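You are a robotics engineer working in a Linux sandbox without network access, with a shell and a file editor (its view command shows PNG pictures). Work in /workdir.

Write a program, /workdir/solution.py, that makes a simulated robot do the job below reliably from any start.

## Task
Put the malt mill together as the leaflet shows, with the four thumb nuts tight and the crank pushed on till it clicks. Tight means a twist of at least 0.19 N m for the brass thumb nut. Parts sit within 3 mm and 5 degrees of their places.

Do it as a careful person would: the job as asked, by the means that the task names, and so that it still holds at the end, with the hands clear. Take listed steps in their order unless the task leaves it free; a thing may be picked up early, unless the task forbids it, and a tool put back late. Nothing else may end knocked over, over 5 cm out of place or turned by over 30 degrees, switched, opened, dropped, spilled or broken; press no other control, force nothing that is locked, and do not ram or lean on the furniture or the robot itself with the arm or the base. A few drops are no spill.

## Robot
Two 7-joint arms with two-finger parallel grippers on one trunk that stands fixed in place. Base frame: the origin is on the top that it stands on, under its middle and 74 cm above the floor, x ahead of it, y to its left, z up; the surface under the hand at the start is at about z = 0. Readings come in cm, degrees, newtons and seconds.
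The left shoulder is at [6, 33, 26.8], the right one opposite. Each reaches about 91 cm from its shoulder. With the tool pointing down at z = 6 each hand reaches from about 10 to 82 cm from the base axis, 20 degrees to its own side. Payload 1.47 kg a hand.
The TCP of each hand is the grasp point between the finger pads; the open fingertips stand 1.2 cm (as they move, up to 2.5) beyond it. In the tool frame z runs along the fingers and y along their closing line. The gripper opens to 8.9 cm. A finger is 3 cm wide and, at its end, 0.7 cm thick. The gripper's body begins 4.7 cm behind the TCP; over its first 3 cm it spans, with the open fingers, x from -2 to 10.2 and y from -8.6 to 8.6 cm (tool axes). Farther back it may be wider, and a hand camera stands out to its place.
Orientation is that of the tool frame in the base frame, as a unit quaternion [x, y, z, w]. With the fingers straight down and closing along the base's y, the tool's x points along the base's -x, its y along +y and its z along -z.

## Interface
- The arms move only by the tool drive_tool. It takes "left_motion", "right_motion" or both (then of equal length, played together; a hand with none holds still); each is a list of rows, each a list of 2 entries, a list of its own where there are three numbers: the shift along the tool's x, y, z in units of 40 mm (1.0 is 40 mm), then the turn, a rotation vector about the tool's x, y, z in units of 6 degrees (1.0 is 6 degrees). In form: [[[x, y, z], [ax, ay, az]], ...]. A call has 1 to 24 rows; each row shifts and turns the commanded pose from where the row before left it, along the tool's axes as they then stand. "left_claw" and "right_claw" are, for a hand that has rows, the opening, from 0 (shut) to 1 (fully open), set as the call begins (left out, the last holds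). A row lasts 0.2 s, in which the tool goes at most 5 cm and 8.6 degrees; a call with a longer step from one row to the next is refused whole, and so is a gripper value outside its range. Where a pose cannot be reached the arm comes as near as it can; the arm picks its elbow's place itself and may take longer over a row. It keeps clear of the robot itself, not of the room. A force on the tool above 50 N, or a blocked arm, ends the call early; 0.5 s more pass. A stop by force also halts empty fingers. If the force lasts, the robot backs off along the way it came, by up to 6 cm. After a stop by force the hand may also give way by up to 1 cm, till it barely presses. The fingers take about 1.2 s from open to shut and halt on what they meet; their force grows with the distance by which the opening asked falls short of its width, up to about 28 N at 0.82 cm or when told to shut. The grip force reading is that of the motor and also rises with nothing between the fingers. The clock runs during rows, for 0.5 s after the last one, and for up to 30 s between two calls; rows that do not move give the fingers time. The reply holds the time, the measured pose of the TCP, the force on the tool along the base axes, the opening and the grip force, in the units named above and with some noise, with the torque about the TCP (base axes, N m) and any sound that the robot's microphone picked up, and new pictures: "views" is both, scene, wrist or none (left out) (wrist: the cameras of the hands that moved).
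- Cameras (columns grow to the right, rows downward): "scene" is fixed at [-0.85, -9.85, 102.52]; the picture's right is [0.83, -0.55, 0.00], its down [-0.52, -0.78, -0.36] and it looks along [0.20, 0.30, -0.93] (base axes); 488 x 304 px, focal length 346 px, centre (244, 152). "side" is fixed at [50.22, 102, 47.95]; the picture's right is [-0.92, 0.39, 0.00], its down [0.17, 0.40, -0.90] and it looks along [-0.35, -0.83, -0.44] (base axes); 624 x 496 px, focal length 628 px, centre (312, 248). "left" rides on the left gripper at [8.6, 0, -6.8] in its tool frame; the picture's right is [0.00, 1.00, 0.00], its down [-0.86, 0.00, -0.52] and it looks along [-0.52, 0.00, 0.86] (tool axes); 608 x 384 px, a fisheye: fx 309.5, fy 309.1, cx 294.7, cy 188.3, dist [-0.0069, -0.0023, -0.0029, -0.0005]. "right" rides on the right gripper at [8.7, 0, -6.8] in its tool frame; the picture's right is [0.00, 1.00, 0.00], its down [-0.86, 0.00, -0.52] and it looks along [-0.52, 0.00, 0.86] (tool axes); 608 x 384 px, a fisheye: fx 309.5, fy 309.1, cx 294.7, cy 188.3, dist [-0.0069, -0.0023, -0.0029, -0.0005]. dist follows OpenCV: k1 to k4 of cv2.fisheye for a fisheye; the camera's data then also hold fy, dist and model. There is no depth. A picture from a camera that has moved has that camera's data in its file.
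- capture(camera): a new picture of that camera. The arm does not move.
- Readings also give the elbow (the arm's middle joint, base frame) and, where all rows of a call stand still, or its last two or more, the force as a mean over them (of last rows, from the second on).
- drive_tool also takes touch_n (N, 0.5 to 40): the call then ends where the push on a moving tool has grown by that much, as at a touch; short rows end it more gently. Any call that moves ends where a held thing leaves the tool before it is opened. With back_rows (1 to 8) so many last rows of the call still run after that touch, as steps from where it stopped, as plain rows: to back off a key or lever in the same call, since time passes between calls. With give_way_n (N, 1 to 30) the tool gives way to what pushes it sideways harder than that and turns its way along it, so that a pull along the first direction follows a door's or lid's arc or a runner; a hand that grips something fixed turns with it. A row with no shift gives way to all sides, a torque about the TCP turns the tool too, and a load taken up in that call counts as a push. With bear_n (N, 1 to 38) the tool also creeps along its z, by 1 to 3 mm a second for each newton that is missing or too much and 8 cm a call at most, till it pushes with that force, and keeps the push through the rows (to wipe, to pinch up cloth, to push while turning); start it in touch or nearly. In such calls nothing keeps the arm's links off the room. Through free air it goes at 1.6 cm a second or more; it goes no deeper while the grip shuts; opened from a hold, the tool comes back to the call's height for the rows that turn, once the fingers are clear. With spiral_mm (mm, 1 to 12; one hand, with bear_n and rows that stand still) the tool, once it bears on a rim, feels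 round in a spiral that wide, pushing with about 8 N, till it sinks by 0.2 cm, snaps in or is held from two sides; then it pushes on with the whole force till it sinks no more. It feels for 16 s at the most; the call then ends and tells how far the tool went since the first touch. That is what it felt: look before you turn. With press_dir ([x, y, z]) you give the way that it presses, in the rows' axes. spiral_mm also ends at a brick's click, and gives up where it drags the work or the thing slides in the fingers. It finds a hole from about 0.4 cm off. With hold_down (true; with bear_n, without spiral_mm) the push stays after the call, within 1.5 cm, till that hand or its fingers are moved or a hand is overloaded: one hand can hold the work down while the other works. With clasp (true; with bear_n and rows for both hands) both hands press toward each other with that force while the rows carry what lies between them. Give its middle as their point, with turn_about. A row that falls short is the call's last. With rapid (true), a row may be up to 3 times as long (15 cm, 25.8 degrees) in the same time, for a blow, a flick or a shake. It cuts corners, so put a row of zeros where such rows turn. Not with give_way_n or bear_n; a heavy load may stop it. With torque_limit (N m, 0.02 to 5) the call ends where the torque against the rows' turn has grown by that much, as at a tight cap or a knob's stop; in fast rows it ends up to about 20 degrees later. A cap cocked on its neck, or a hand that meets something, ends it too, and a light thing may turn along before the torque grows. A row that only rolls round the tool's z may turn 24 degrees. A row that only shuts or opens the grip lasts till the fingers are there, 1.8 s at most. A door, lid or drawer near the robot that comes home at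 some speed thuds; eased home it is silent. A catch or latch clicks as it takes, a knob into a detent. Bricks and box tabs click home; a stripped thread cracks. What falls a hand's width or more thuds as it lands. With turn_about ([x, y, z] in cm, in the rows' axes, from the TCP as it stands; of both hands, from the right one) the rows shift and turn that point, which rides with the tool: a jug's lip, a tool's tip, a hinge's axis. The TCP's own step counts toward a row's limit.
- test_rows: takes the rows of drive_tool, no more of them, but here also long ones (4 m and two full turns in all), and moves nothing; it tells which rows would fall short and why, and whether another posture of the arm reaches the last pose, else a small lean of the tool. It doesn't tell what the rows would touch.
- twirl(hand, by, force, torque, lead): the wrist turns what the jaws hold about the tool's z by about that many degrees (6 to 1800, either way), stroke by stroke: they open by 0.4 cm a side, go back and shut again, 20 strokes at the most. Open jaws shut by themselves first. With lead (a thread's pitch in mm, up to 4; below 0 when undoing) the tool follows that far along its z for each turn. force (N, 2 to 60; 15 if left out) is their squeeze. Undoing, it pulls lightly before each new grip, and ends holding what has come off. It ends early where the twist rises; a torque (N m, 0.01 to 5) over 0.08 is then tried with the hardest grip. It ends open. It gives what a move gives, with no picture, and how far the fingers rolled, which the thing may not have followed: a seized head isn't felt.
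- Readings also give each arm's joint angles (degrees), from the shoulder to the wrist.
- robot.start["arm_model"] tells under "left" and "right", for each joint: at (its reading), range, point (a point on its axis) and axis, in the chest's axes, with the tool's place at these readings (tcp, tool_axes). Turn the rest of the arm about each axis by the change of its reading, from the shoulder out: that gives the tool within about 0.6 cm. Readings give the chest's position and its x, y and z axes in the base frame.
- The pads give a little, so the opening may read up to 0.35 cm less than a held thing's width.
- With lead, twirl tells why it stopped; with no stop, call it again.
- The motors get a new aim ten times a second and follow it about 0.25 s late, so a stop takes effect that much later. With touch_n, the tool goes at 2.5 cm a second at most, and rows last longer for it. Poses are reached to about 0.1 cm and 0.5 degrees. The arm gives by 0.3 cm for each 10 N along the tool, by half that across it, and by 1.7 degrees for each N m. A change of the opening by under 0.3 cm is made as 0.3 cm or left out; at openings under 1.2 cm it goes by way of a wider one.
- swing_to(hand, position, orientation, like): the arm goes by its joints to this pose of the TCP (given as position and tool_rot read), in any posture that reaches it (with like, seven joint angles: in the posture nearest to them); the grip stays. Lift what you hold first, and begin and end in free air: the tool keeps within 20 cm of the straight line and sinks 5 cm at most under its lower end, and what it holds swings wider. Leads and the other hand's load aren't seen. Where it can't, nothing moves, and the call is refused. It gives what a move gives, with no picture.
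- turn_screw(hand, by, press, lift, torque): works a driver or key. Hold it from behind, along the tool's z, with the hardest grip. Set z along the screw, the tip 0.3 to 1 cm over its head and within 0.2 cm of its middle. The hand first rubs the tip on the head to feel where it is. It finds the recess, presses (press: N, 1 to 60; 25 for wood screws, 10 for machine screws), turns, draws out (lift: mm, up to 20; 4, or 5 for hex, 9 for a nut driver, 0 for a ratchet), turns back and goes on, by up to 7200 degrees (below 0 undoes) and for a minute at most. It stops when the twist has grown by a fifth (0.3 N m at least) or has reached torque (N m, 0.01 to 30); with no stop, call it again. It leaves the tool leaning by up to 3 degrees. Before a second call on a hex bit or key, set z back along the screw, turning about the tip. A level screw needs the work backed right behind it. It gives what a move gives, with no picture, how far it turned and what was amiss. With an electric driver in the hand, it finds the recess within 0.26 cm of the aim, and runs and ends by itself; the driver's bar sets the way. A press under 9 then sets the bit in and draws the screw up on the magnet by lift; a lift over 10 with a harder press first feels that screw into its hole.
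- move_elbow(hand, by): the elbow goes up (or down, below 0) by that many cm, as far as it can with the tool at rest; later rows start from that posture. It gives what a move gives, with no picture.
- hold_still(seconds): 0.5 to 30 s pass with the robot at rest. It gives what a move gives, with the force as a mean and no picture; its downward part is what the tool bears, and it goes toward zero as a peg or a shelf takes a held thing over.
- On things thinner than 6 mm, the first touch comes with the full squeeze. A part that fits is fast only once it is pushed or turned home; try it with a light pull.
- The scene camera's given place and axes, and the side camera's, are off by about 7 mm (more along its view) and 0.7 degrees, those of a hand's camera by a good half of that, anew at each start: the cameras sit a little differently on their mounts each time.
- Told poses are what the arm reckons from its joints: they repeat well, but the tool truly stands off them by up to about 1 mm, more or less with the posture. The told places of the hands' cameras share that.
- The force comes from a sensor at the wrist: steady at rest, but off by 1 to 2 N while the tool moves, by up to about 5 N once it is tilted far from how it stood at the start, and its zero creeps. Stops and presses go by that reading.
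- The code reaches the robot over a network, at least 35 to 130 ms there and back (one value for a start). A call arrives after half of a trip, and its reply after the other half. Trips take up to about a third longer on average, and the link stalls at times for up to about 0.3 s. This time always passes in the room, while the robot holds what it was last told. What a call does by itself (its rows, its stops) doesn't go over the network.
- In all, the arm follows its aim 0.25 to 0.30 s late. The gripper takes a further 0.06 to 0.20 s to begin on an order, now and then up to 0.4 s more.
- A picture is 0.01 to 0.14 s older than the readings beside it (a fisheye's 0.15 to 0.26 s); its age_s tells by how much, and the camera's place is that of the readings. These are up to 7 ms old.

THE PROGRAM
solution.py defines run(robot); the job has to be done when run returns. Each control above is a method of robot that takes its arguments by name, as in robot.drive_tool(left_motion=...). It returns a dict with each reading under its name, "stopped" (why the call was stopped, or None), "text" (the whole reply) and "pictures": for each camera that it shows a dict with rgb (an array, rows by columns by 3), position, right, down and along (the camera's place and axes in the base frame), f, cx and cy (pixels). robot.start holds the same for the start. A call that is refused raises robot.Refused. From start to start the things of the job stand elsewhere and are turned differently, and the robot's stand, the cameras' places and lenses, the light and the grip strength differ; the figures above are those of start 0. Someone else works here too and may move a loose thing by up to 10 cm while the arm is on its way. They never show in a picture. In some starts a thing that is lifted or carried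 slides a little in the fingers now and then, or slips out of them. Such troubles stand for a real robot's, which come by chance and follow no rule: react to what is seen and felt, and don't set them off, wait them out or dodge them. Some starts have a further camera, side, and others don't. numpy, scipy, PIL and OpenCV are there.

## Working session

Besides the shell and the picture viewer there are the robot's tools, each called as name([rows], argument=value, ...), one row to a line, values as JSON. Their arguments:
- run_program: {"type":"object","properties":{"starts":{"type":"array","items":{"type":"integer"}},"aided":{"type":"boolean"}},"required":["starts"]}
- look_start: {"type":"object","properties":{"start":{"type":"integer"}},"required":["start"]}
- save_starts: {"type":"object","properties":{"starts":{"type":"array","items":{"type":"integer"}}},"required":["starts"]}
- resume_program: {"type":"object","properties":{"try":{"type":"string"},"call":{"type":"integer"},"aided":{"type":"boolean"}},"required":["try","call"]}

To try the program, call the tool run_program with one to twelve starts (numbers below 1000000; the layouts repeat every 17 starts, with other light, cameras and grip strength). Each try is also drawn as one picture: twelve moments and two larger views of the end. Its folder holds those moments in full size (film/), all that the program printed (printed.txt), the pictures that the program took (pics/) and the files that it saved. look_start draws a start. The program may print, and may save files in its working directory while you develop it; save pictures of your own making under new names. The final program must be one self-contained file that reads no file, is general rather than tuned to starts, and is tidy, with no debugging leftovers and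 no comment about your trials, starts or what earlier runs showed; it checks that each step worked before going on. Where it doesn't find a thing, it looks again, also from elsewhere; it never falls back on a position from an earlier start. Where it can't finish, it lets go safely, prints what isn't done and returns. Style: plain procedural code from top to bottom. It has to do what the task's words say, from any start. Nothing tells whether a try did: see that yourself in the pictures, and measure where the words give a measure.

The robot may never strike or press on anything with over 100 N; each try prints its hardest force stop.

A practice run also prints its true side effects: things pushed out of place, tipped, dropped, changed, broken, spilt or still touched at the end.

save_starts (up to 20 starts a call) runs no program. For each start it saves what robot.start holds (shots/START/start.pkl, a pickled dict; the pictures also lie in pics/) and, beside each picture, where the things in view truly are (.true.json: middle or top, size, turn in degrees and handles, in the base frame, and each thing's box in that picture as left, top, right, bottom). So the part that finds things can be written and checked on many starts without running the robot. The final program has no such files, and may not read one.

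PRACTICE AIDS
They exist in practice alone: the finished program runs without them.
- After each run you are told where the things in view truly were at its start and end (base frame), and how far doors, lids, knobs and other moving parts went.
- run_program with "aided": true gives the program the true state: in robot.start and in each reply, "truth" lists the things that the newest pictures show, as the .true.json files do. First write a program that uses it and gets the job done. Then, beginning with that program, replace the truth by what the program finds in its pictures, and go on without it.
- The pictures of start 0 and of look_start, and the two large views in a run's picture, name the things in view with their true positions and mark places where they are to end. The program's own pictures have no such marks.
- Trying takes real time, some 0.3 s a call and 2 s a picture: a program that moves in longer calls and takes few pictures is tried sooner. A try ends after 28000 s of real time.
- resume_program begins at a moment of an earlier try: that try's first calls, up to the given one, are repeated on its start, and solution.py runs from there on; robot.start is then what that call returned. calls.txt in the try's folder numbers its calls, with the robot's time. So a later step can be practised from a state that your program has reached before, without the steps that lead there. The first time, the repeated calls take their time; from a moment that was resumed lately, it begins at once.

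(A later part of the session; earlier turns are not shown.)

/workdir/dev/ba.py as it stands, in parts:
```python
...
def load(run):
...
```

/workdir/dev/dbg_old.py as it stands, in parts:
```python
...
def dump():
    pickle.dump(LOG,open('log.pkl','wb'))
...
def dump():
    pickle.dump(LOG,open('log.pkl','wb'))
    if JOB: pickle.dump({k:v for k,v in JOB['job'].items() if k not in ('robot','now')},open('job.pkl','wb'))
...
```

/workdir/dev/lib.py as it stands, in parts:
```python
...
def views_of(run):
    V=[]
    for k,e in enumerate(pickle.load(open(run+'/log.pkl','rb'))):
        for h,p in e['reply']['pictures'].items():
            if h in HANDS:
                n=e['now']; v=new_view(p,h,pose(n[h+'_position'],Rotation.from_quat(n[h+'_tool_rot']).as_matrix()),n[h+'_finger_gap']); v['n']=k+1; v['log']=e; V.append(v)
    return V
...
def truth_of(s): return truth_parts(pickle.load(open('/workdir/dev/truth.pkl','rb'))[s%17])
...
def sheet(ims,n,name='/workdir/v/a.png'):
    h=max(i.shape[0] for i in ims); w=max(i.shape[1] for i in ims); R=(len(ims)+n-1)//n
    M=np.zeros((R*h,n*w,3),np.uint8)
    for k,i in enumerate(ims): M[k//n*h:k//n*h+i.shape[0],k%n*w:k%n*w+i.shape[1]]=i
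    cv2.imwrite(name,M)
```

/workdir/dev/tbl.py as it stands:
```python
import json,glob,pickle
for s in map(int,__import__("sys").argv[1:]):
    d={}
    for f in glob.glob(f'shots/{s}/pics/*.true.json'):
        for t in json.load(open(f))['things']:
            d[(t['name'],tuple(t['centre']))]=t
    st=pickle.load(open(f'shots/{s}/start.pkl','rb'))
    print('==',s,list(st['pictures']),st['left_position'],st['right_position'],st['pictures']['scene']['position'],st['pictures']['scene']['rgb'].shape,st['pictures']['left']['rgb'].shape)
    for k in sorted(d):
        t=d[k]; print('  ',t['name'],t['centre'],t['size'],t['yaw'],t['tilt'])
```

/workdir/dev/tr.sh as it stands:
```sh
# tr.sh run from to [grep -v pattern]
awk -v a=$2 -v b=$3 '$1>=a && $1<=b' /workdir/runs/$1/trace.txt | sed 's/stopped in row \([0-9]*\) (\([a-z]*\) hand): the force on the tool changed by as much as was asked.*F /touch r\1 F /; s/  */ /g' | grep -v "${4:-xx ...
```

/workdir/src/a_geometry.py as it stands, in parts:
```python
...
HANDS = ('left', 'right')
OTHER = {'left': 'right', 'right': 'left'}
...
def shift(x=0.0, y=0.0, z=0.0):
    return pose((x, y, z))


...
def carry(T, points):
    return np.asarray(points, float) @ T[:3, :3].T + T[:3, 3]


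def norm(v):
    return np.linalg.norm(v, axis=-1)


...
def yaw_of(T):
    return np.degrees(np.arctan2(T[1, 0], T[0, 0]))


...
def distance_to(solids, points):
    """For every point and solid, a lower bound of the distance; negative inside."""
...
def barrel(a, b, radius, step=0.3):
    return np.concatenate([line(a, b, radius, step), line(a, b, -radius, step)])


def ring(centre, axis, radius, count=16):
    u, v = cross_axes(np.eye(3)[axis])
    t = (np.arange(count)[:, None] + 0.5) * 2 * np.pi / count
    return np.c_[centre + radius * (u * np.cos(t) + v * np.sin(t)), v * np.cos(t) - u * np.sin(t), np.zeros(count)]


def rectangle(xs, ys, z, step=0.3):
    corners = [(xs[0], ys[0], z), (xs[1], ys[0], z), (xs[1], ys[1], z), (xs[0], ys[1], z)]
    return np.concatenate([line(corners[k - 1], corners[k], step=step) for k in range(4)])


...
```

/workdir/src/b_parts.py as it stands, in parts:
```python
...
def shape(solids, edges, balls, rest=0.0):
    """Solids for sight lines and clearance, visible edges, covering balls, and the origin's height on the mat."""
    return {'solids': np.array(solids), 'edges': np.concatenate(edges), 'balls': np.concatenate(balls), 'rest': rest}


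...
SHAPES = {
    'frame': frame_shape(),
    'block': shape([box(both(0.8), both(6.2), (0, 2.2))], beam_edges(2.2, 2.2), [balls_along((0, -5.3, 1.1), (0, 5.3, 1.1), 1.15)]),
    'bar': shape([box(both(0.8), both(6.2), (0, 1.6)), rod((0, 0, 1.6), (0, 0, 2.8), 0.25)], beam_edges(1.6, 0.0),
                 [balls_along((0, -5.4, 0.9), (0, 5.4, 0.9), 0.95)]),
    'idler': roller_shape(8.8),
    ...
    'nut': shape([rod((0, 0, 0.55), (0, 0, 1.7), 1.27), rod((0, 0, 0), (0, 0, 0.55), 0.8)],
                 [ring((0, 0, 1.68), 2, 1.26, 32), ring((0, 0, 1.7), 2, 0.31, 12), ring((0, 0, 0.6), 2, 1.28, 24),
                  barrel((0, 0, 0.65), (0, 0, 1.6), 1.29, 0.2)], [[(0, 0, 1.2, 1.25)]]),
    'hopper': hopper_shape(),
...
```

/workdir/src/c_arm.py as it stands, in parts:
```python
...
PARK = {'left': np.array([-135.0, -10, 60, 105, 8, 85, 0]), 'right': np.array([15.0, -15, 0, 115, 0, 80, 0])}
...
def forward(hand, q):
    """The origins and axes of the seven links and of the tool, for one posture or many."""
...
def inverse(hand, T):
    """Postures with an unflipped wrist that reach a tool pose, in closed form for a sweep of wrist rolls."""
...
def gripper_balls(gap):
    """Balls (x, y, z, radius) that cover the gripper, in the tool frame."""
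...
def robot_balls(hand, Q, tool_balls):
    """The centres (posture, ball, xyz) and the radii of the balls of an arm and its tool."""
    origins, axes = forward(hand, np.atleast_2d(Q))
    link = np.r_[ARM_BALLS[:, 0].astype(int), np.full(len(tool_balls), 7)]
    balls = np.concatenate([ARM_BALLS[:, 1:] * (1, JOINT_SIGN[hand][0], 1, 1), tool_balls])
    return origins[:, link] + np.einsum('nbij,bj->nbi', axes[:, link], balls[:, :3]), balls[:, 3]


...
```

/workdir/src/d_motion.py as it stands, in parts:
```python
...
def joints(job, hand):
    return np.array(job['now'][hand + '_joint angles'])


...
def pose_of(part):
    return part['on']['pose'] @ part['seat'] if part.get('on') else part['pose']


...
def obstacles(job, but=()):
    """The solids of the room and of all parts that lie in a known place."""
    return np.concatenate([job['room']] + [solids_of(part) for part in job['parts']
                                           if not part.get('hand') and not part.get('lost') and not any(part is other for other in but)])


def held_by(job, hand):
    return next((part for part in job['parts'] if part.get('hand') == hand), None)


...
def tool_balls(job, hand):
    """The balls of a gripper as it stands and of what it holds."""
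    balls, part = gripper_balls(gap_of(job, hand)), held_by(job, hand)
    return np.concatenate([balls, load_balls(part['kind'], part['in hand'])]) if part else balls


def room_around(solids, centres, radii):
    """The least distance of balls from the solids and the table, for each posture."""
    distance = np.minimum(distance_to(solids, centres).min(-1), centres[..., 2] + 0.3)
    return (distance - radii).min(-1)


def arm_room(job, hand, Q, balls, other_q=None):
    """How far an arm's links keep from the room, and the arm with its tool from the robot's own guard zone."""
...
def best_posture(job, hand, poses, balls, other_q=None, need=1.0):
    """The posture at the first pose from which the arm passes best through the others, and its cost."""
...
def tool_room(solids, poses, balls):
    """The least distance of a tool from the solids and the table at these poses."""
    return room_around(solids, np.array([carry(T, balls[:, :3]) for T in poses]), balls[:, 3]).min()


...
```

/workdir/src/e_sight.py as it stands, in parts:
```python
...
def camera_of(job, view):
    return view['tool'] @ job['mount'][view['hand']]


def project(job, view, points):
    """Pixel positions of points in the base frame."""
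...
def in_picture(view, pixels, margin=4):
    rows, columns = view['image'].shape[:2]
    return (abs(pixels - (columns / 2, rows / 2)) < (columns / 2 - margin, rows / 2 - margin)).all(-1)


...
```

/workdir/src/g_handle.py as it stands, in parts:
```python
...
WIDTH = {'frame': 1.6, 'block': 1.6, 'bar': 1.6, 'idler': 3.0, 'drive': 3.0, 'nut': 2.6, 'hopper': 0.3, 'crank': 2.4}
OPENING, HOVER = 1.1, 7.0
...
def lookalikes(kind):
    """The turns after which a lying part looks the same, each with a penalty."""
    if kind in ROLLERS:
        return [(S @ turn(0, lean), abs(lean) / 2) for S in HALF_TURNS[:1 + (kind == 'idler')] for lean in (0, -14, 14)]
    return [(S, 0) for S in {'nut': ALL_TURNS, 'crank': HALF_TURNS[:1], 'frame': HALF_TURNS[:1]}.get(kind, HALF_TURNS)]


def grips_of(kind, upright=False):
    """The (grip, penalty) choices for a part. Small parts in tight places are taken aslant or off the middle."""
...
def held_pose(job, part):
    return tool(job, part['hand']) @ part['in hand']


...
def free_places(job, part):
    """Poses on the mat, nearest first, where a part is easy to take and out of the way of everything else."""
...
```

```bash
cd /workdir && python3 - <<'E'
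import re
s=open('src/b_parts.py').read()
s=s.replace("[ring((0, 0, 1.68), 2, 1.26, 32), ring((0, 0, 1.7), 2, 0.31, 12), ring((0, 0, 0.6), 2, 1.28, 24),\n                  barrel((0, 0, 0.65), (0, 0, 1.6), 1.29, 0.2)]","[ring((0, 0, 1.7), 2, 1.222, 32), ring((0, 0, 1.7), 2, 0.31, 12), ring((0, 0, 0.6), 2, 1.265, 24),\n                  barrel((0, 0, 0.65), (0, 0, 1.6), 1.28, 0.2)]")
open('src/b_parts.py','w').write(s)
E
cat dev/p6.py dev/fakeall.sh; python3 dev/tbl.py 2 3 5 | head -70
```

```text
# offline: whole sequence with a kinematic stand-in (no vision, no contact)
import glob,sys,os,pickle,time
src=''.join(open(f).read() for f in sorted(glob.glob('/workdir/src/*.py')))+open('/workdir/dev/dbg.py').read()
exec(compile(src,'all','exec'))
L=open('/workdir/dev/lib.py').read(); exec(L[L.index('def truth_parts'):L.index('def survey_run')])
MATEND=[62,62,67,62,62,62,67,67,67,57,57,62,62,62,67,56.5,62]
def stack():
    f=sys._getframe(); o=[]
    while f: o.append(f.f_code.co_name); f=f.f_back
    return o
inside=lambda n: n in stack()
class Fake:
    class Refused(Exception): pass
    def __init__(s,start):
        st=pickle.load(open(f'/workdir/shots/{start}/start.pkl','rb')); s.q={h:np.array(st[h+'_joint angles']) for h in HANDS}; s.gap={h:8.88 for h in HANDS}; s.t=0; s.start=s.state(); s.low=99
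    def state(s,**k):
        r=dict(stopped=None,text='',pictures={},t=s.t)
        for h in HANDS:
            T=tool_at(h,s.q[h]); r.update({h+'_position':T[:3,3],h+'_tool_rot':Rotation.from_matrix(T[:3,:3]).as_quat(),h+'_joint angles':s.q[h],h+'_finger_gap':s.gap[h],h+'_contact_force':[0,0,0],h+'_ft_torque':[0,0,0],h+'_grip_force':0})
        r.update(k); return r
    def swing_to(s,hand,position,orientation,like):
        s.t+=1+abs(s.q[hand]-like).max()/50; s.q[hand]=np.array(like); return s.state()
    def test_rows(s,**a): return dict(text='')
    def twirl(s,**a): s.t+=25; s.gap[a['hand']]=3.6; return s.state(stopped='torque asked for')
    def drive_tool(s,**a):
        h='left' if 'left_motion' in a else 'right'; job=JOB['job']; T=tool_at(h,s.q[h]); s.t+=0.6
        if h+'_claw' in a:
            g=a[h+'_claw']*FULL_GAP; s.t+=0.5
            if g==0:
                near=[p for p in job['parts'] if p['kind'] in WIDTH and (p.get('hand')==h or (not p.get('hand') and distance_to(solids_of(p),carry(T,[(0,0,1.6)])).min()<0.25))]
                near.sort(key=lambda p:(p.get('hand')!=h,p['kind']!='nut',p['kind'] in('frame','cradle')))
                g=WIDTH[near[0]['kind']] if near else 0
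            s.gap[h]=g
        for d,r in a[h+'_motion']:
            v=np.r_[np.array(d)*4,np.array(r)*6]; s.t+=max(0.2,norm(v[:3])/2.5*('touch_n' in a))
            if not v.any(): continue
            if 'touch_n' in a and inside('press_bar'): v=v*5/5.4
            T=T@twist(v); P=follow(h,s.q[h],T)
            if P is None: tr('  FAKE cannot follow',s.q[h],stack()[4:9]); return s.state(text='out of reach')
            s.q[h]=P[-1]
            room=arm_room(job,h,P[-1:],tool_balls(job,h))[0]
            if room<0.5: tr('  FAKE arm room',room,stack()[4:9])
        if inside('slide'): return s.state(text='heard: snap',stopped='touch' if 'touch_n' in a else None)
        if a.get('torque_limit'): return s.state(stopped='torque')
        return s.state()
look=lambda job,hand: {'hand':hand}
refine=lambda *a,**k: None
match=lambda *a,**k: (0.8,100)
search=lambda *a,**k: 0.8
def survey(job):
    T=truth_of(S)
    for p in job['parts']:
        q=next(q for q in T if q['kind']==p['kind']); T.remove(q) if False else T.pop([id(x) for x in T].index(id(q))); p.update(pose=q['pose'],lost=False)
    job['mount']={h:MOUNT for h in HANDS}; job['mat end']=MATEND[S%17]; job['room']=np.array([*ROOM,box((-99,99),(job['mat end']+3,199),(0,10.5))])
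for S in map(int,sys.argv[1:]):
    os.makedirs(f'/workdir/fake/{S}',exist_ok=True); os.chdir(f'/workdir/fake/{S}'); LOG.clear(); TRACE.clear(); JOB.clear(); t=time.time()
    R=Fake(S); run(R); os.remove('log.pkl')
    _print('layout',S,'sim %.0f real %.0f'%(R.t,time.time()-t),'takes',sum('took' in l for l in TRACE),'fake',sum('FAKE' in l for l in TRACE),'frame',JOB['job']['frame']['pose'][:2,3],round(yaw_of(JOB['job']['frame']['pose'])),flush=True)
export OMP_NUM_THREADS=1; cd /workdir; python3 dev/p6.py 0 1 2 3 4 5 6 7 8 > /tmp/a.txt 2>&1 & python3 dev/p6.py 9 10 11 12 13 14 15 16 > /tmp/b.txt 2>&1; wait; cat /tmp/a.txt /tmp/b.txt | grep -v "put together" | cut -c1-130 | sed 's/^#[0-9]* //' | uniq -c
== 2 ['scene', 'right', 'left', 'side'] [33.11, 41.89, 35.38] [38.55, 6.78, 34.7] [  7.87  15.24 106.4 ] (304, 488, 3) (384, 608, 3)
   black bearing bar [32.6, 40.0, 1.4] [1.6, 12.4, 2.8] -86.0 0
   black bearing bar [42.3, 58.3, 1.4] [1.6, 12.4, 2.8] 166.0 0
   brass thumb nut [7.6, 23.1, 0.9] [2.6, 2.5, 1.7] -161.0 0
   brass thumb nut [10.4, 0.6, 0.9] [2.6, 2.5, 1.7] -173.0 0
   brass thumb nut [29.9, 15.4, 0.9] [2.6, 2.5, 1.7] 59.0 0
   brass thumb nut [37.0, 26.1, 0.9] [2.6, 2.5, 1.7] 178.0 0
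   bronze bearing block [13.6, 40.1, 1.1] [1.6, 12.4, 2.2] -88.0 0
   bronze bearing block [33.6, 46.3, 1.1] [1.6, 12.4, 2.2] -93.0 0
   grain hopper [19.3, 58.0, 5.0] [17.0, 12.8, 10.0] -14.0 0
   long drive roller [19.6, -3.7, 2.2] [3.0, 3.0, 20.0] -175.0 90
   mill frame [22.4, 28.0, 7.3] [17.0, 15.0, 14.6] -85.0 0
   mill leaflet [58.8, 26.3, 13.3] [42.0, 19.3, 26.5] -87.0 0
   red banded airlock [42.2, 73.5, 5.5] [3.4, 3.4, 9.4] 90.0 0
   red handled crank [40.1, 6.9, 1.2] [9.8, 2.4, 9.2] 20.0 90
   roller cradle [22.9, -2.2, 1.1] [13.2, 12.0, 2.3] -85.0 0
   short idler roller [26.5, -1.9, 2.2] [3.0, 3.0, 17.6] -175.0 90
== 3 ['scene', 'right', 'left', 'side'] [37.03, 52.34, 31.05] [46.27, 1.8, 32.42] [  8.71  21.22 104.94] (304, 488, 3) (384, 608, 3)
   black bearing bar [33.7, 28.6, 1.4] [1.6, 12.4, 2.8] -123.0 0
   black bearing bar [40.1, 16.1, 1.4] [1.6, 12.4, 2.8] -62.0 0
   brass thumb nut [12.6, 4.6, 0.9] [2.6, 2.5, 1.7] 84.0 0
   brass thumb nut [29.4, 7.4, 0.9] [2.6, 2.5, 1.7] -82.0 0
   brass thumb nut [37.0, 37.2, 0.9] [2.6, 2.5, 1.7] -95.0 0
   brass thumb nut [43.5, 22.8, 0.9] [2.6, 2.5, 1.7] -11.0 0
   bronze bearing block [23.7, 40.8, 1.1] [1.6, 12.4, 2.2] 50.0 0
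   bronze bearing block [42.6, 32.9, 1.1] [1.6, 12.4, 2.2] -177.0 0
   grain hopper [30.0, 53.9, 5.0] [17.0, 12.8, 10.0] -178.0 0
   long drive roller [21.6, -8.0, 2.2] [3.0, 3.0, 20.0] -178.0 90
   mill frame [18.4, 19.1, 7.3] [17.0, 15.0, 14.6] 93.0 0
   mill leaflet [60.0, 21.5, 13.3] [42.0, 19.3, 26.5] -90.0 0
   red banded airlock [42.2, 68.5, 5.5] [3.4, 3.4, 9.4] 90.0 0
   red handled crank [38.9, 1.8, 1.2] [9.8, 2.4, 9.2] -2.0 90
   short idler roller [28.5, -6.6, 2.2] [3.0, 3.0, 17.6] -178.0 90
   white airlock bell [34.7, 68.5, 2.1] [2.2, 2.1, 4.2] 90.0 0
== 5 ['scene', 'right', 'left', 'side'] [38.23, 51.43, 29.71] [45.94, 5.44, 27.2] [  4.05  -9.27 102.48] (304, 488, 3) (384, 608, 3)
   black bearing bar [41.8, 51.5, 1.4] [1.6, 12.4, 2.8] -1.0 0
   black bearing bar [42.1, 17.8, 1.4] [1.6, 12.4, 2.8] -171.0 0
   brass thumb nut [7.7, -0.3, 0.9] [2.6, 2.5, 1.7] -142.0 0
   brass thumb nut [12.3, 19.7, 0.9] [2.6, 2.5, 1.7] -63.0 0
   brass thumb nut [20.3, 35.4, 0.9] [2.6, 2.5, 1.7] -107.0 0
   brass thumb nut [40.7, 6.7, 0.9] [2.6, 2.5, 1.7] 167.0 0
   bronze bearing block [29.3, 29.8, 1.1] [1.6, 12.4, 2.2] -5.0 0
   bronze bearing block [33.5, 39.9, 1.1] [1.6, 12.4, 2.2] -89.0 0
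   grain hopper [29.0, 54.1, 5.0] [17.0, 12.8, 10.0] -118.0 0
   long drive roller [21.0, -9.4, 2.2] [3.0, 3.0, 20.0] -167.0 90
   mill frame [25.5, 13.3, 7.3] [17.0, 15.0, 14.6] -174.0 0
   mill leaflet [56.5, 15.9, 13.3] [42.0, 19.3, 26.5] -90.0 0
   red banded airlock [42.2, 68.5, 5.5] [3.4, 3.4, 9.4] 90.0 0
   red handled crank [40.0, -3.0, 1.2] [9.8, 2.4, 9.2] 4.0 90
   short idler roller [27.6, -6.7, 2.2] [3.0, 3.0, 17.6] -167.0 90
   white airlock bell [34.7, 68.5, 2.1] [2.2, 2.1, 4.2] 90.0 0
```

```bash
cd /workdir && python3 - <<'E'
s=open('dev/p6.py').read()
s=s.replace("for S in map(int,sys.argv[1:]):","""_pp=print
def print(*a):
    if a[0]=='Mishap:' and 'first' not in JOB:
        JOB['first']=1; pickle.dump({k:v for k,v in JOB['job'].items() if k!='robot'},open('first.pkl','wb'))
    _pp(*a)
for S in map(int,sys.argv[1:]):""")
s=s.replace("t=time.time()\n    R=Fake","t=time.time(); os.path.exists('first.pkl') and os.remove('first.pkl')\n    R=Fake")
s=s.replace("os.remove('log.pkl')","os.remove('log.pkl'); pickle.dump({k:v for k,v in JOB['job'].items() if k!='robot'},open('last.pkl','wb'))")
open('dev/p6.py','w').write(s)
E
cat >> dev/lib.py <<'E'

def topview(job,title='',k=4.6):
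    im=np.full((int(80*k),int(112*k),3),235,np.uint8); P=lambda p: np.round(np.c_[(74-p[:,1])*k,(70-p[:,0])*k]).astype(np.int32)
    col=dict(frame=(0,120,200),nut=(0,170,220),block=(0,90,160),bar=(0,0,0),crank=(0,0,220),hopper=(120,120,120),cradle=(100,160,200),leaflet=(200,100,0),idler=(150,80,80),drive=(200,0,150))
    for c,r in (((6,33),6.5),((6,-33),6.5),((0,0),4.8)): cv2.circle(im,tuple(map(int,P(np.array([c]))[0])),int(r*k),(90,90,90),-1)
    if 'mat end' in job: cv2.polylines(im,[P(np.array([[-10,job['mat end']],[70,job['mat end']]]))],False,(0,150,0),1)
    for p in job['parts']:
        T=held_pose(job,p) if p.get('hand') else pose_of(p)
        for q in P(carry(T,SHAPES[p['kind']]['edges'][:,:3])): cv2.circle(im,tuple(map(int,q)),1,col[p['kind']],-1)
        if p['kind']=='frame': cv2.polylines(im,[P(carry(T,[(0,0,0),(20,0,0)]))],False,(0,0,255),1)
    for h in HANDS:
        if 'now' in job: cv2.polylines(im,[P(forward(h,joints(job,h))[0])],False,(0,160,0),2)
    cv2.putText(im,title,(5,18),0,0.6,(0,0,0),2); cv2.rectangle(im,(0,0),im.shape[1::-1],(0,0,0),1); return im
E
time bash dev/fakeall.sh
```

```text
      1 layout 0 sim 572 real 13 takes 14 fake 0 frame [28. 15.] -50
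      1 layout 1 sim 602 real 17 takes 15 fake 0 frame [28. 18.] -50
      6 Mishap: no crank can be brought to the mill
      1 Not done: crank
      1 layout 2 sim 1175 real 47 takes 40 fake 4 frame [28. 19.] -34
      6 Mishap: the bar cannot be taken where it lies
      1 Not done: bearing bar, bar pressed down, thumb nut, thumb nut, thumb nut, thumb nut, nut tightened, nut tightened, nut tighte
      1 layout 3 sim 213 real 16 takes 7 fake 0 frame [29. 20.] -34
      1 layout 4 sim 586 real 19 takes 14 fake 0 frame [28. 15.] -50
      6 Mishap: no free way for the right arm
      1 Not done: thumb nut, thumb nut, thumb nut, nut tightened, nut tightened, nut tightened, nut tightened, hopper, crank
      1 layout 5 sim 405 real 28 takes 15 fake 0 frame [28. 16.] -50
      1 layout 6 sim 593 real 25 takes 15 fake 0 frame [26. 14.] -50
      6 Mishap: no crank can be brought to the mill
      1 Not done: crank
      1 layout 7 sim 1112 real 36 takes 38 fake 0 frame [31. 21.] -34
      1 Mishap: no free way for the right arm
      6 Mishap: no crank can be brought to the mill
      1 Not done: crank
      1 layout 8 sim 1167 real 44 takes 40 fake 13 frame [28. 21.] -34
      1 layout 9 sim 552 real 14 takes 13 fake 0 frame [29. 17.] -58
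      1 layout 10 sim 571 real 20 takes 14 fake 0 frame [27. 13.] -58
      1 layout 11 sim 629 real 18 takes 16 fake 0 frame [30. 20.] -50
      1 layout 12 sim 574 real 14 takes 14 fake 0 frame [28. 16.] -50
      1 layout 13 sim 587 real 17 takes 15 fake 0 frame [32. 15.] -42
      7 Mishap: no free way for the left arm
      1 Not done: crank
      1 layout 14 sim 526 real 40 takes 13 fake 0 frame [30. 20.] -66
      6 Mishap: the hopper cannot be taken where it lies
      1 Not done: bearing block, idler roller, drive roller, bearing bar, bar pressed down, bearing bar, bar pressed down, thumb nut, 
      1 layout 15 sim 94 real 35 takes 3 fake 0 frame [26. 15.] -42
      7 Mishap: no free way for the left arm
      1 Not done: crank
      1 layout 16 sim 551 real 43 takes 14 fake 0 frame [32. 21.] -58
real	4m6.075s
user	7m2.553s
sys	0m7.405s
```

```bash
cd /workdir && cat > dev/t1.py <<'E'
exec(open('/workdir/dev/lib.py').read())
ims=[]
for s in sys.argv[1:]:
    if s[0]=='i': job=dict(parts=truth_of(int(s[1:])))
    else: job=pickle.load(open(f'/workdir/fake/{s[1:]}/'+{'f':'first','l':'last'}[s[0]]+'.pkl','rb'))
    ims.append(topview(job,s))
sheet(ims,3)
E
python3 dev/t1.py f2 f3 f5 f7 f8 f14 f15 f16 i15
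```

```text
(no output)
```

View /workdir/v/a.png

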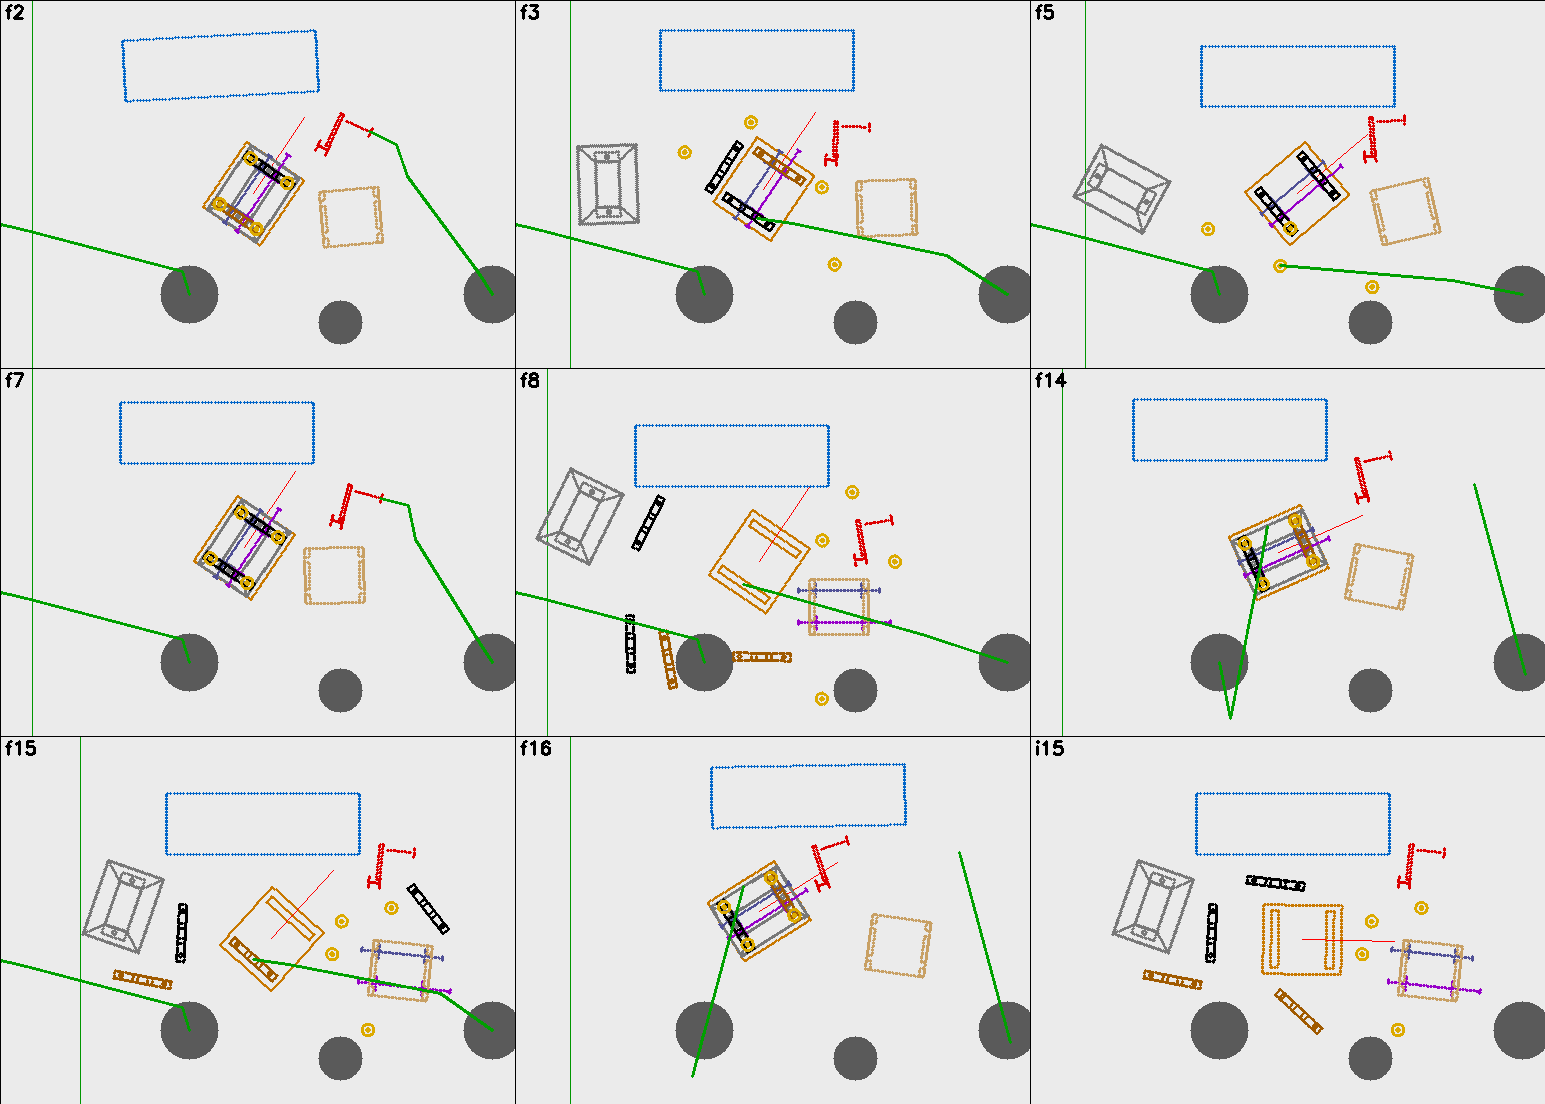

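```bash
cd /workdir && cat > dev/t2.py <<'E'
exec(open('/workdir/dev/lib.py').read())
for s in (5,8,14,16):
    job=pickle.load(open(f'/workdir/fake/{s}/first.pkl','rb'))
    print(s,[(h,joints(job,h).round(),held_by(job,h) and held_by(job,h)['kind'],arm_room(job,h,joints(job,h)[None],tool_balls(job,h))) for h in HANDS])
E
python3 dev/t2.py; for s in 5 8 14 15; do echo == $s; grep -B6 -m1 "Mishap" fake/$s/trace.txt | cut -c1-170; done; grep FAKE fake/2/trace.txt fake/8/trace.txt | cut -c1-170 | head -20
```

```text
5 [('left', array([-135.,  -10.,   60.,  105.,    8.,   85.,    0.]), None, array([2.381])), ('right', array([ 75.,  22.,   8., 113.,  -4.,  46., 149.]), 'nut', array([2.071]))]
8 [('left', array([-135.,  -10.,   60.,  105.,    8.,   85.,    0.]), None, array([5.247])), ('right', array([71., 29.,  3., 91., -2., 60., 19.]), None, array([2.415]))]
14 [('left', array([ -4., -34.,  18., 134.,  10.,  79., 123.]), None, array([6.246])), ('right', array([ 15., -15.,   0., 115.,   0.,  80.,   0.]), None, array([4.909]))]
16 [('left', array([ 14., -30.,   1., 133.,   0.,  78., 137.]), None, array([7.839])), ('right', array([ 15., -15.,   0., 115.,   0.,  80.,   0.]), None, array([4.909]))]
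== 5
 164   266 STEP mount_part nut
 164   266   plan plan_fitting nut [20.3 35.4] None 0.1s
 164   266   plan plan_fitting nut [12.3 19.7] ('right', 23, 'pitch 0', array([35.5, 14.5])) 0.3s
 164   266   plan plan_fitting nut [ 7.7 -0.3] None 0.0s
 165   267   path right 3 0.8s
 172   279   took nut right 2.60 0
 173   280 PRINT Mishap: no free way for the right arm
== 8
   7    13   took nut right 2.60 0
  23    31   plan plan_relocation frame [26.6 27.1] ('right', 14, 'pitch 0', array([28., 21.])) 0.7s
  30    41   took frame right 1.60 0
  46    63 STEP mount_part block
  46    63   plan plan_fitting block [ 6.7 40.8] None 0.2s
  46    63   plan plan_fitting block [ 7.3 20.5] ('right', 32, 'pitch 15', array([23. , 24.4])) 0.6s
  47    64 PRINT Mishap: no free way for the right arm
== 14
 242   503   plan plan_fitting hopper [20.5 57.2] ('left', 8, 'pitch 0', array([30., 20.])) 0.1s
 248   512   took hopper left 0.30 0
 249   513   path left 3 0.0s
 255   523   inserted [-0.  -0.  -0.3 -0.  -0.   0. ] F [0. 0. 0.] T [0, 0, 0]
 257   526 STEP mount_crank 
 257   526   plan plan_fitting crank [41.76  3.05] ('right', 18, 'pitch 15', array([32.4, 10.6])) 0.1s
 257   526 PRINT Mishap: no free way for the left arm
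== 15
  65    92   plan plan_relocation hopper [33.  47.3] None 0.1s
  65    92   plan plan_relocation hopper [33.  47.3] None 0.1s
  65    92   plan plan_relocation hopper [33.  47.3] None 0.1s
  65    92   plan plan_relocation hopper [33.  47.3] None 0.1s
  65    92   plan plan_relocation hopper [33.  47.3] None 0.1s
  65    92   plan plan_relocation hopper [33.  47.3] None 0.1s
  65    92 PRINT Mishap: the hopper cannot be taken where it lies
fake/2/trace.txt:  73   101   FAKE arm room 0.03 ['drive', 'glide', 'g', 'bring', 'lift_and_carry']
fake/2/trace.txt:  73   101   FAKE arm room 0.14 ['drive', 'glide', 'g', 'bring', 'lift_and_carry']
fake/2/trace.txt:  73   101   FAKE arm room 0.06 ['drive', 'glide', 'g', 'bring', 'lift_and_carry']
fake/2/trace.txt:  73   101   FAKE arm room 0.07 ['drive', 'glide', 'g', 'bring', 'lift_and_carry']
fake/8/trace.txt:  55    76   FAKE arm room -0.01 ['drive', 'glide', 'g', 'bring', 'lift_and_carry']
fake/8/trace.txt:  55    76   FAKE arm room 0.10 ['drive', 'glide', 'g', 'bring', 'lift_and_carry']
fake/8/trace.txt:  55    76   FAKE arm room 0.02 ['drive', 'glide', 'g', 'bring', 'lift_and_carry']
fake/8/trace.txt:  55    76   FAKE arm room 0.03 ['drive', 'glide', 'g', 'bring', 'lift_and_carry']
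fake/8/trace.txt:  71   103   FAKE arm room 0.21 ['drive', 'glide', 'g', 'bring', 'relocate']
fake/8/trace.txt:  71   103   FAKE arm room 0.32 ['drive', 'glide', 'g', 'bring', 'relocate']
fake/8/trace.txt:  72   104   FAKE arm room 0.32 ['drive', 'glide', 'g', 'bring', 'relocate']
fake/8/trace.txt:  72   104   FAKE arm room 0.27 ['drive', 'glide', 'g', 'bring', 'relocate']
fake/8/trace.txt:  73   105   FAKE arm room 0.45 ['drive', 'glide', 'g', 'bring', 'relocate']
fake/8/trace.txt: 313   559   FAKE arm room -0.26 ['drive', 'roll', 'g', 'wind_back', 'tighten']
fake/8/trace.txt: 313   559   FAKE arm room 0.14 ['drive', 'roll', 'g', 'wind_back', 'tighten']
fake/8/trace.txt: 315   564   FAKE arm room 0.28 ['drive', 'roll', 'g', 'tighten', 'persist']
fake/8/trace.txt: 316   568   FAKE arm room 0.10 ['drive', 'roll', 'g', 'wind_back', 'tighten']
```

```bash
cd /workdir && cat > dev/t3.py <<'E'
exec(open('/workdir/dev/lib.py').read())
job=pickle.load(open(f'/workdir/fake/14/first.pkl','rb')); hand='left'
start=joints(job,hand); goal=PARK[hand]; balls=tool_balls(job,hand); solids=obstacles(job)
Q=np.linspace(start,goal,14); c,r=robot_balls(hand,Q,balls)
print(np.c_[Q.round(),forward(hand,Q)[0][:,7].round(),room_around(solids,c[:,27:],r[27:]),arm_room(job,hand,Q,balls)])
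D=distance_to(solids,c[:,6:])-r[6:,None]
for d in D: print(np.unravel_index(d.argmin(),d.shape),d.min().round(2),end='; ')
print(len(job['room']))
E
python3 dev/t3.py
```

```text
[[  -4.     -34.      18.     134.      10.      79.     123.      36.      23.      30.       5.202    6.246]
 [ -14.     -32.      21.     132.      10.      80.     114.      38.      26.      31.       5.375    5.652]
 [ -24.     -30.      24.     129.      10.      80.     104.      39.      30.      31.       5.512    4.739]
 [ -34.     -29.      27.     127.      10.      81.      95.      40.      34.      31.       6.627    3.425]
 [ -44.     -27.      31.     125.       9.      81.      85.      41.      38.      31.       8.728    2.151]
 [ -54.     -25.      34.     123.       9.      81.      76.      41.      42.      31.      10.067    1.16 ]
 [ -64.     -23.      37.     120.       9.      82.      66.      40.      47.      31.      11.443    1.923]
 [ -74.     -21.      40.     118.       9.      82.      57.      39.      51.      31.      13.313    2.862]
 [ -85.     -19.      44.     116.       9.      83.      47.      38.      56.      31.      16.2      3.949]
 [ -95.     -17.      47.     114.       9.      83.      38.      35.      60.      31.      18.144    4.247]
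 [-105.     -16.      50.     112.       8.      84.      28.      33.      64.      31.      18.321    5.272]
 [-115.     -14.      53.     109.       8.      84.      19.      29.      68.      32.      18.588    6.741]
 [-125.     -12.      57.     107.       8.      85.       9.      25.      71.      32.      18.964    7.643]
 [-135.     -10.      60.     105.       8.      85.       0.      21.      74.      33.      19.464    7.559]]
(np.int64(27), np.int64(33)) 5.2; (np.int64(51), np.int64(33)) 5.37; (np.int64(2), np.int64(26)) 4.74; (np.int64(2), np.int64(26)) 3.42; (np.int64(2), np.int64(26)) 2.15; (np.int64(2), np.int64(26)) 1.16; (np.int64(2), np.int64(26)) 1.92; (np.int64(2), np.int64(26)) 2.86; (np.int64(2), np.int64(26)) 3.95; (np.int64(3), np.int64(30)) 4.25; (np.int64(3), np.int64(30)) 5.27; (np.int64(3), np.int64(26)) 6.74; (np.int64(0), np.int64(26)) 7.64; (np.int64(0), np.int64(26)) 7.56; 12
```

```bash
cd /workdir && cat > dev/t4.py <<'E'
exec(open('/workdir/dev/lib.py').read())
job=pickle.load(open(f'/workdir/fake/15/first.pkl','rb'))
def why(part,upright=False):
    kind=part['kind']; solids=obstacles(job,[part]); fingers=gripper_balls(WIDTH[kind]+OPENING); n=0
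    for hold,pen in grips_of(kind,upright):
        for S,e in lookalikes(kind):
            ap=[part['pose']@S@hold@shift(z=-b) for b in np.linspace(HOVER,0,5)]; room=tool_room(solids,ap,fingers)
            if room>0.2:
                out=[]
                for h in HANDS:
                    Q=inverse(h,ap[0]); Q2=inverse(h,ap[-1])
                    out.append((len(Q),len(Q) and arm_room(job,h,Q,fingers,PARK[OTHER[h]]).max().round(1),len(Q2) and arm_room(job,h,Q2,fingers,PARK[OTHER[h]]).max().round(1),best_posture(job,h,[ap[0],ap[-1]],fingers,PARK[OTHER[h]])[1]))
                print(kind,hold[:3,3].round(1),ap[0][:3,2].round(1),'room %.1f'%room,[tuple(map(float,o)) for o in out])
for p in job['parts']:
    if p['kind']=='hopper': why(p); print([ (T[:2,3],round(yaw_of(T))) for T in free_places(job,p)])
    if p['kind']=='block' and not p.get('on'): print(p['pose'][:2,3],yaw_of(p['pose'])); why(p)
E
python3 dev/t4.py | cut -c1-250 | head -50; grep plan fake/15/trace.txt | sed -n 1,24p | cut -c1-140
```

```text
hopper [-0.   6.3 11. ] [-0.  0. -1.] room 5.7 [(122.0, 11.4, 10.5, 13.39367800829332), (0.0, 0.0, 0.0, inf)]
hopper [-0.   6.3 11. ] [ 0. -0. -1.] room 3.0 [(93.0, 11.4, 11.4, 4.997898798524963), (0.0, 0.0, 0.0, inf)]
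hopper [ 0.   6.3 11. ] [ 0. -0. -1.] room 5.7 [(94.0, 10.8, 10.5, 14.869739324113977), (0.0, 0.0, 0.0, inf)]
hopper [ 0.   6.3 11. ] [-0.  0. -1.] room 3.0 [(115.0, 11.4, 11.4, 4.127830700262962), (0.0, 0.0, 0.0, inf)]
[(array([ 46., -31.]), 161), (array([ 44.5, -31. ]), -154), (array([ 46. , -32.5]), 116), (array([ 38.5, -34. ]), -154), (array([ 43. , -32.5]), -109)]
[17.1 43.1] 169.0
block [-0.  -2.5  2.9] [ 0.  0. -1.] room 0.8 [(0.0, 0.0, 0.0, inf), (0.0, 0.0, 0.0, inf)]
block [-0.   2.5  2.9] [-0. -0. -1.] room 0.8 [(0.0, 0.0, 0.0, inf), (0.0, 0.0, 0.0, inf)]
block [-0.  -4.5  2.9] [ 0.  0. -1.] room 0.8 [(0.0, 0.0, 0.0, inf), (0.0, 0.0, 0.0, inf)]
block [-0.   4.5  2.9] [-0. -0. -1.] room 0.8 [(0.0, 0.0, 0.0, inf), (0.0, 0.0, 0.0, inf)]
block [-0.  -0.6  3.2] [ 0.   0.3 -1. ] room 0.8 [(0.0, 0.0, 0.0, inf), (28.0, -6.6, -6.3, inf)]
block [-0.  -3.1  3.2] [ 0.   0.3 -1. ] room 0.8 [(0.0, 0.0, 0.0, inf), (34.0, -4.9, -5.1, inf)]
block [-0.  -5.1  3.2] [ 0.   0.3 -1. ] room 0.8 [(0.0, 0.0, 0.0, inf), (38.0, -3.9, -3.7, inf)]
block [-0.   3.9  3.2] [-0.  -0.3 -1. ] room 0.3 [(31.0, 3.0, 0.0, inf), (0.0, 0.0, 0.0, inf)]
block [0.  0.6 3.2] [ 0.   0.3 -1. ] room 0.8 [(0.0, 0.0, 0.0, inf), (51.0, -6.6, -6.3, inf)]
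block [0.  3.1 3.2] [ 0.   0.3 -1. ] room 0.8 [(0.0, 0.0, 0.0, inf), (56.0, -4.9, -5.1, inf)]
block [ 0.  -3.9  3.2] [-0.  -0.3 -1. ] room 0.8 [(27.0, 1.4, 0.0, inf), (0.0, 0.0, 0.0, inf)]
block [0.  5.1 3.2] [ 0.   0.3 -1. ] room 0.8 [(0.0, 0.0, 0.0, inf), (60.0, -3.9, -3.7, inf)]
block [-0.  -1.2  3.3] [ 0.1  0.5 -0.9] room 0.8 [(0.0, 0.0, 0.0, inf), (57.0, -2.7, -2.4, inf)]
block [-0.  -3.7  3.3] [ 0.1  0.5 -0.9] room 0.8 [(0.0, 0.0, 0.0, inf), (60.0, -2.9, -2.4, inf)]
block [-0.   1.3  3.3] [ 0.1  0.5 -0.9] room 0.8 [(0.0, 0.0, 0.0, inf), (50.0, -3.4, -3.8, inf)]
block [-0.  -5.7  3.3] [ 0.1  0.5 -0.9] room 0.8 [(0.0, 0.0, 0.0, inf), (63.0, -3.4, -2.8, inf)]
block [0.  1.2 3.3] [ 0.1  0.5 -0.9] room 0.8 [(0.0, 0.0, 0.0, inf), (75.0, -2.7, -2.4, inf)]
block [ 0.  -1.3  3.3] [ 0.1  0.5 -0.9] room 0.8 [(0.0, 0.0, 0.0, inf), (68.0, -3.4, -3.8, inf)]
block [0.  3.7 3.3] [ 0.1  0.5 -0.9] room 0.8 [(0.0, 0.0, 0.0, inf), (78.0, -2.9, -2.4, inf)]
block [0.  5.7 3.3] [ 0.1  0.5 -0.9] room 0.8 [(0.0, 0.0, 0.0, inf), (81.0, -3.4, -2.7, inf)]
block [-0.  -4.3  3.2] [ 0.1  0.7 -0.7] room 0.8 [(11.0, -3.0, 0.0, inf), (72.0, -3.0, -3.0, inf)]
block [-0.   0.7  3.2] [ 0.1  0.7 -0.7] room 0.6 [(0.0, 0.0, 0.0, inf), (77.0, -2.8, -2.1, inf)]
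block [-0.  -6.3  3.2] [ 0.1  0.7 -0.7] room 0.8 [(35.0, -2.4, 0.0, inf), (21.0, -2.4, -2.8, inf)]
block [-0.   2.7  3.2] [ 0.1  0.7 -0.7] room 0.8 [(0.0, 0.0, 0.0, inf), (63.0, -2.7, -1.4, inf)]
block [0.  1.8 3.2] [ 0.1  0.7 -0.7] room 0.8 [(0.0, 0.0, 0.0, inf), (135.0, -2.8, -2.6, inf)]
block [ 0.  -0.7  3.2] [ 0.1  0.7 -0.7] room 0.8 [(0.0, 0.0, 0.0, inf), (91.0, -2.8, -2.1, inf)]
block [0.  4.3 3.2] [ 0.1  0.7 -0.7] room 0.8 [(11.0, -3.0, 0.0, inf), (86.0, -3.0, -2.9, inf)]
block [ 0.  -2.7  3.2] [ 0.1  0.7 -0.7] room 0.8 [(0.0, 0.0, 0.0, inf), (77.0, -2.7, -1.4, inf)]
block [0.  6.3 3.2] [ 0.1  0.7 -0.7] room 0.8 [(35.0, -2.4, 0.0, inf), (36.0, -2.4, -2.9, inf)]
   0     0   plan plan_relocation bar [38.1 20.7] ('right', 28, 'pitch 0', array([ 32.5, -19. ])) 2.7s
  24    36   plan plan_relocation frame [25.8 14.9] ('right', 6, 'pitch 0', array([26., 15.])) 0.5s
  47    64   plan plan_fitting block [17.1 43.1] None 0.1s
  47    64   plan plan_fitting block [10.2 15.7] ('right', 15, 'pitch 0', array([21.5, 19. ])) 0.4s
  65    92   plan plan_fitting block [17.1 43.1] None 0.1s
  65    92   plan plan_relocation block [17.1 43.1] None 0.2s
  65    92   plan plan_relocation block [17.1 43.1] None 0.2s
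  65    92   plan plan_relocation block [17.1 43.1] None 0.2s
  65    92   plan plan_relocation block [17.1 43.1] None 0.2s
  65    92   plan plan_relocation block [17.1 43.1] None 0.2s
  65    92   plan plan_relocation block [17.1 43.1] None 0.2s
  65    92   plan plan_relocation block [17.1 43.1] None 0.2s
  65    92   plan plan_relocation block [17.1 43.1] None 0.2s
  65    92   plan plan_relocation block [17.1 43.1] None 0.2s
  65    92   plan plan_relocation block [17.1 43.1] None 0.2s
  65    92   plan plan_relocation block [17.1 43.1] None 0.2s
  65    92   plan plan_relocation block [17.1 43.1] None 0.2s
  65    92   plan plan_relocation hopper [33.  47.3] None 0.1s
  65    92   plan plan_relocation hopper [33.  47.3] None 0.1s
  65    92   plan plan_relocation hopper [33.  47.3] None 0.1s
  65    92   plan plan_relocation hopper [33.  47.3] None 0.1s
  65    92   plan plan_relocation hopper [33.  47.3] None 0.1s
  65    92   plan plan_relocation hopper [33.  47.3] None 0.1s
  65    92   plan plan_relocation hopper [33.  47.3] None 0.1s
```

```bash
cd /workdir && cat > dev/t5.py <<'E'
exec(open('/workdir/dev/lib.py').read())
for run,n,h in (('102',359,'right'),('111',351,'left'),('103',459,'left'),('103',36,'left')):
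    L=pickle.load(open(f'/workdir/runs/018_start{run}/log.pkl','rb'))
    for e in L[n-4:n+1]:
        r=e['now']; print(run,e['control'],r['t'],r[h+'_position'],'gap',r[h+'_finger_gap'],r[h+'_grip_force'],np.round(e['args'].get('position',0),1),e['reply'].get('heard'),(e['reply']['stopped'] or '')[:40])
E
python3 dev/t5.py
```

```text
102 drive_tool 530.6 [10.14, 16.7, 2.88] gap 2.49 28.0 0 None 
102 drive_tool 532.0 [10.1, 16.64, 8.84] gap 2.49 27.9 0 None 
102 swing_to 533.3 [12.07, 13.75, 14.13] gap 2.49 27.7 [12.1 13.8 14.1] None 
102 swing_to 535.2 [11.01, 14.78, 23.37] gap 0.0 23.0 [10.9 14.9 23.4] thud stopped (right hand): the held thing lef
102 drive_tool 536.0 [11.01, 14.8, 23.39] gap 0.0 22.3 0 None 
111 drive_tool 549.8 [13.0, -16.46, 2.95] gap 3.65 0.0 0 None 
111 drive_tool 551.4 [13.0, -16.45, 3.04] gap 2.51 27.8 0 None 
111 drive_tool 552.7 [13.01, -16.49, 9.01] gap 2.47 1.4 0 None 
111 swing_to 553.4 [13.0, -16.46, 8.98] gap 0.0 22.1 [29.8 24.5 27.5] None stopped (left hand): the held thing left
111 drive_tool 554.2 [12.99, -16.46, 8.98] gap 0.0 22.6 0 None 
103 drive_tool 673.8 [28.51, 10.41, 19.52] gap 2.47 27.6 0 None 
103 swing_to 675.1 [28.48, 10.36, 31.57] gap 2.47 27.4 [28.5 10.4 31.5] None 
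103 swing_to 676.9 [29.56, 38.17, 9.88] gap 2.47 27.3 [29.6 38.1  9.9] None 
103 drive_tool 678.7 [29.73, 38.15, 7.3] gap 0.0 17.6 0 None stopped in row 7 (left hand): the held t
103 drive_tool 679.5 [29.73, 38.13, 7.31] gap 0.0 22.1 0 None 
103 drive_tool 84.4 [33.81, 21.4, 7.75] gap 2.7 0.1 0 None 
103 drive_tool 85.8 [33.84, 21.4, 7.76] gap 1.6 28.2 0 None 
103 drive_tool 87.0 [33.73, 21.48, 10.63] gap 1.6 28.1 0 None 
103 drive_tool 88.1 [34.51, 20.78, 11.43] gap 0.0 22.7 0 None stopped in row 1 (left hand): the held t
103 drive_tool 88.9 [34.46, 20.82, 11.35] gap 0.0 23.1 0 None 
```

```bash
cd /workdir && cat > dev/n3.py <<'E'
exec(open('/workdir/dev/lib.py').read())
ims=[]
for run,ns,at in (('111',(354,358,361,375,399),[(17.3,-13.5,0.8)]*3+[(17.3,-13.5,0.8),(16,0.5,0.8)]),('102',range(360,420),[(4.1,17.8,1.2)]*99)):
    V=views_of('/workdir/runs/018_start'+run); L=pickle.load(open('/workdir/runs/018_start'+run+'/log.pkl','rb'))
    for n,P in zip(ns,at):
        v=min(V,key=lambda v:abs(v['n']-n)); job=L[v['n']]['job']
        if run=='102' and v['n']!=n: continue
        c=project(job,v,np.array(P)); s=4
        if not in_picture(v,c,40): continue
        im=cv2.resize(v['picture']['rgb'][...,::-1],None,fx=s,fy=s,interpolation=cv2.INTER_CUBIC); a=((c-38)*s).astype(int); ims.append(im[a[1]:a[1]+76*s,a[0]:a[0]+76*s][::-1,::-1].copy()); print(run,v['n'],v['hand'],norm(camera_of(job,v)[:3,3]-P).round())
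sheet(ims[:12],4)
E
python3 dev/n3.py; bash dev/tr.sh 018_start102 359 445 | head -50
```

```text
111 355 left 34.0
111 358 left 18.0
111 361 left 15.0
111 375 left 15.0
111 400 left 14.0
102 362 right 34.0
102 364 right 34.0
102 366 right 35.0
102 370 left 35.0
102 374 left 41.0
102 376 left 44.0
102 379 left 53.0
102 382 right 49.0
102 385 left 46.0
102 398 left 51.0
102 411 left 37.0
102 414 left 35.0
 359 535 STOP stopped (right hand): the held thing left the tool; the commanded pose is now the measured one F [0.7, 0.1, -1.3] T [0.01, 0.06, 0.01]
 359 535 text: heard: thud
 359 535 PRINT Mishap: the right arm was stopped on its way
 362 539 find seek nut [ 5.83 -7.83] LOST
 364 542 find seek nut [ 5.83 -7.83] LOST
 366 544 find seek nut [ 5.83 -7.83] LOST
 370 554 find seek nut [ 5.83 -7.83] LOST
 372 557 find seek nut [ 5.83 -7.83] LOST
 374 564 find seek nut [ 5.83 -7.83] LOST
 376 568 find seek nut [ 5.83 -7.83] LOST
 379 573 find seek nut [ 5.83 -7.83] LOST
 382 580 find seek nut [ 5.83 -7.83] LOST
 385 588 find seek nut [ 5.83 -7.83] LOST
 387 592 find seek nut [ 5.83 -7.83] LOST
 389 597 find seek nut [ 5.83 -7.83] LOST
 392 604 find seek nut [ 5.83 -7.83] LOST
 395 614 find seek nut [ 5.83 -7.83] LOST
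 398 619 find seek nut [ 5.83 -7.83] LOST
 402 628 find seek nut [ 5.83 -7.83] LOST
 406 637 find seek nut [ 5.83 -7.83] [35.37 69.42]
 406 637 plan plan_fitting nut [ 5.83 -7.83] None 0.0s
 406 637 plan plan_fitting nut [35.37 69.42] None 0.0s
 406 637 plan plan_relocation nut [ 5.83 -7.83] ('left', 12, 'pitch 15', array([16., -1.])) 0.3s
 411 647 match reach_for nut 0.82 66 [ 5.7 -7.73 -0.09] 149.9
 414 650 match reach_for nut 0.82 66 [ 5.7 -7.72 -0.09] 150.3
 416 654 took nut left 2.49 28.00
 433 669 match relocate nut 0.84 66 [16.16 -1.25 -0.01] 149.7
 433 669 plan plan_fitting nut [16.16 -1.25] ('left', 6, 'pitch 0', array([28.1, 7.4])) 0.6s
 433 669 plan plan_fitting nut [35.37 69.42] None 0.0s
 436 672 match reach_for nut 0.82 66 [16.16 -1.24 -0.03] 149.8
 439 676 match reach_for nut 0.78 65 [16.14 -1.21 -0.04] 149.8
 441 679 took nut left 2.49 28.00
 445 684 search nut 0.89 [-0.06 0.03 0.03 -0. 0.41 -0.01]
 445 684 match sight_frame frame 0.72 907 [27.84 15.19 -0. ] -50.3
```

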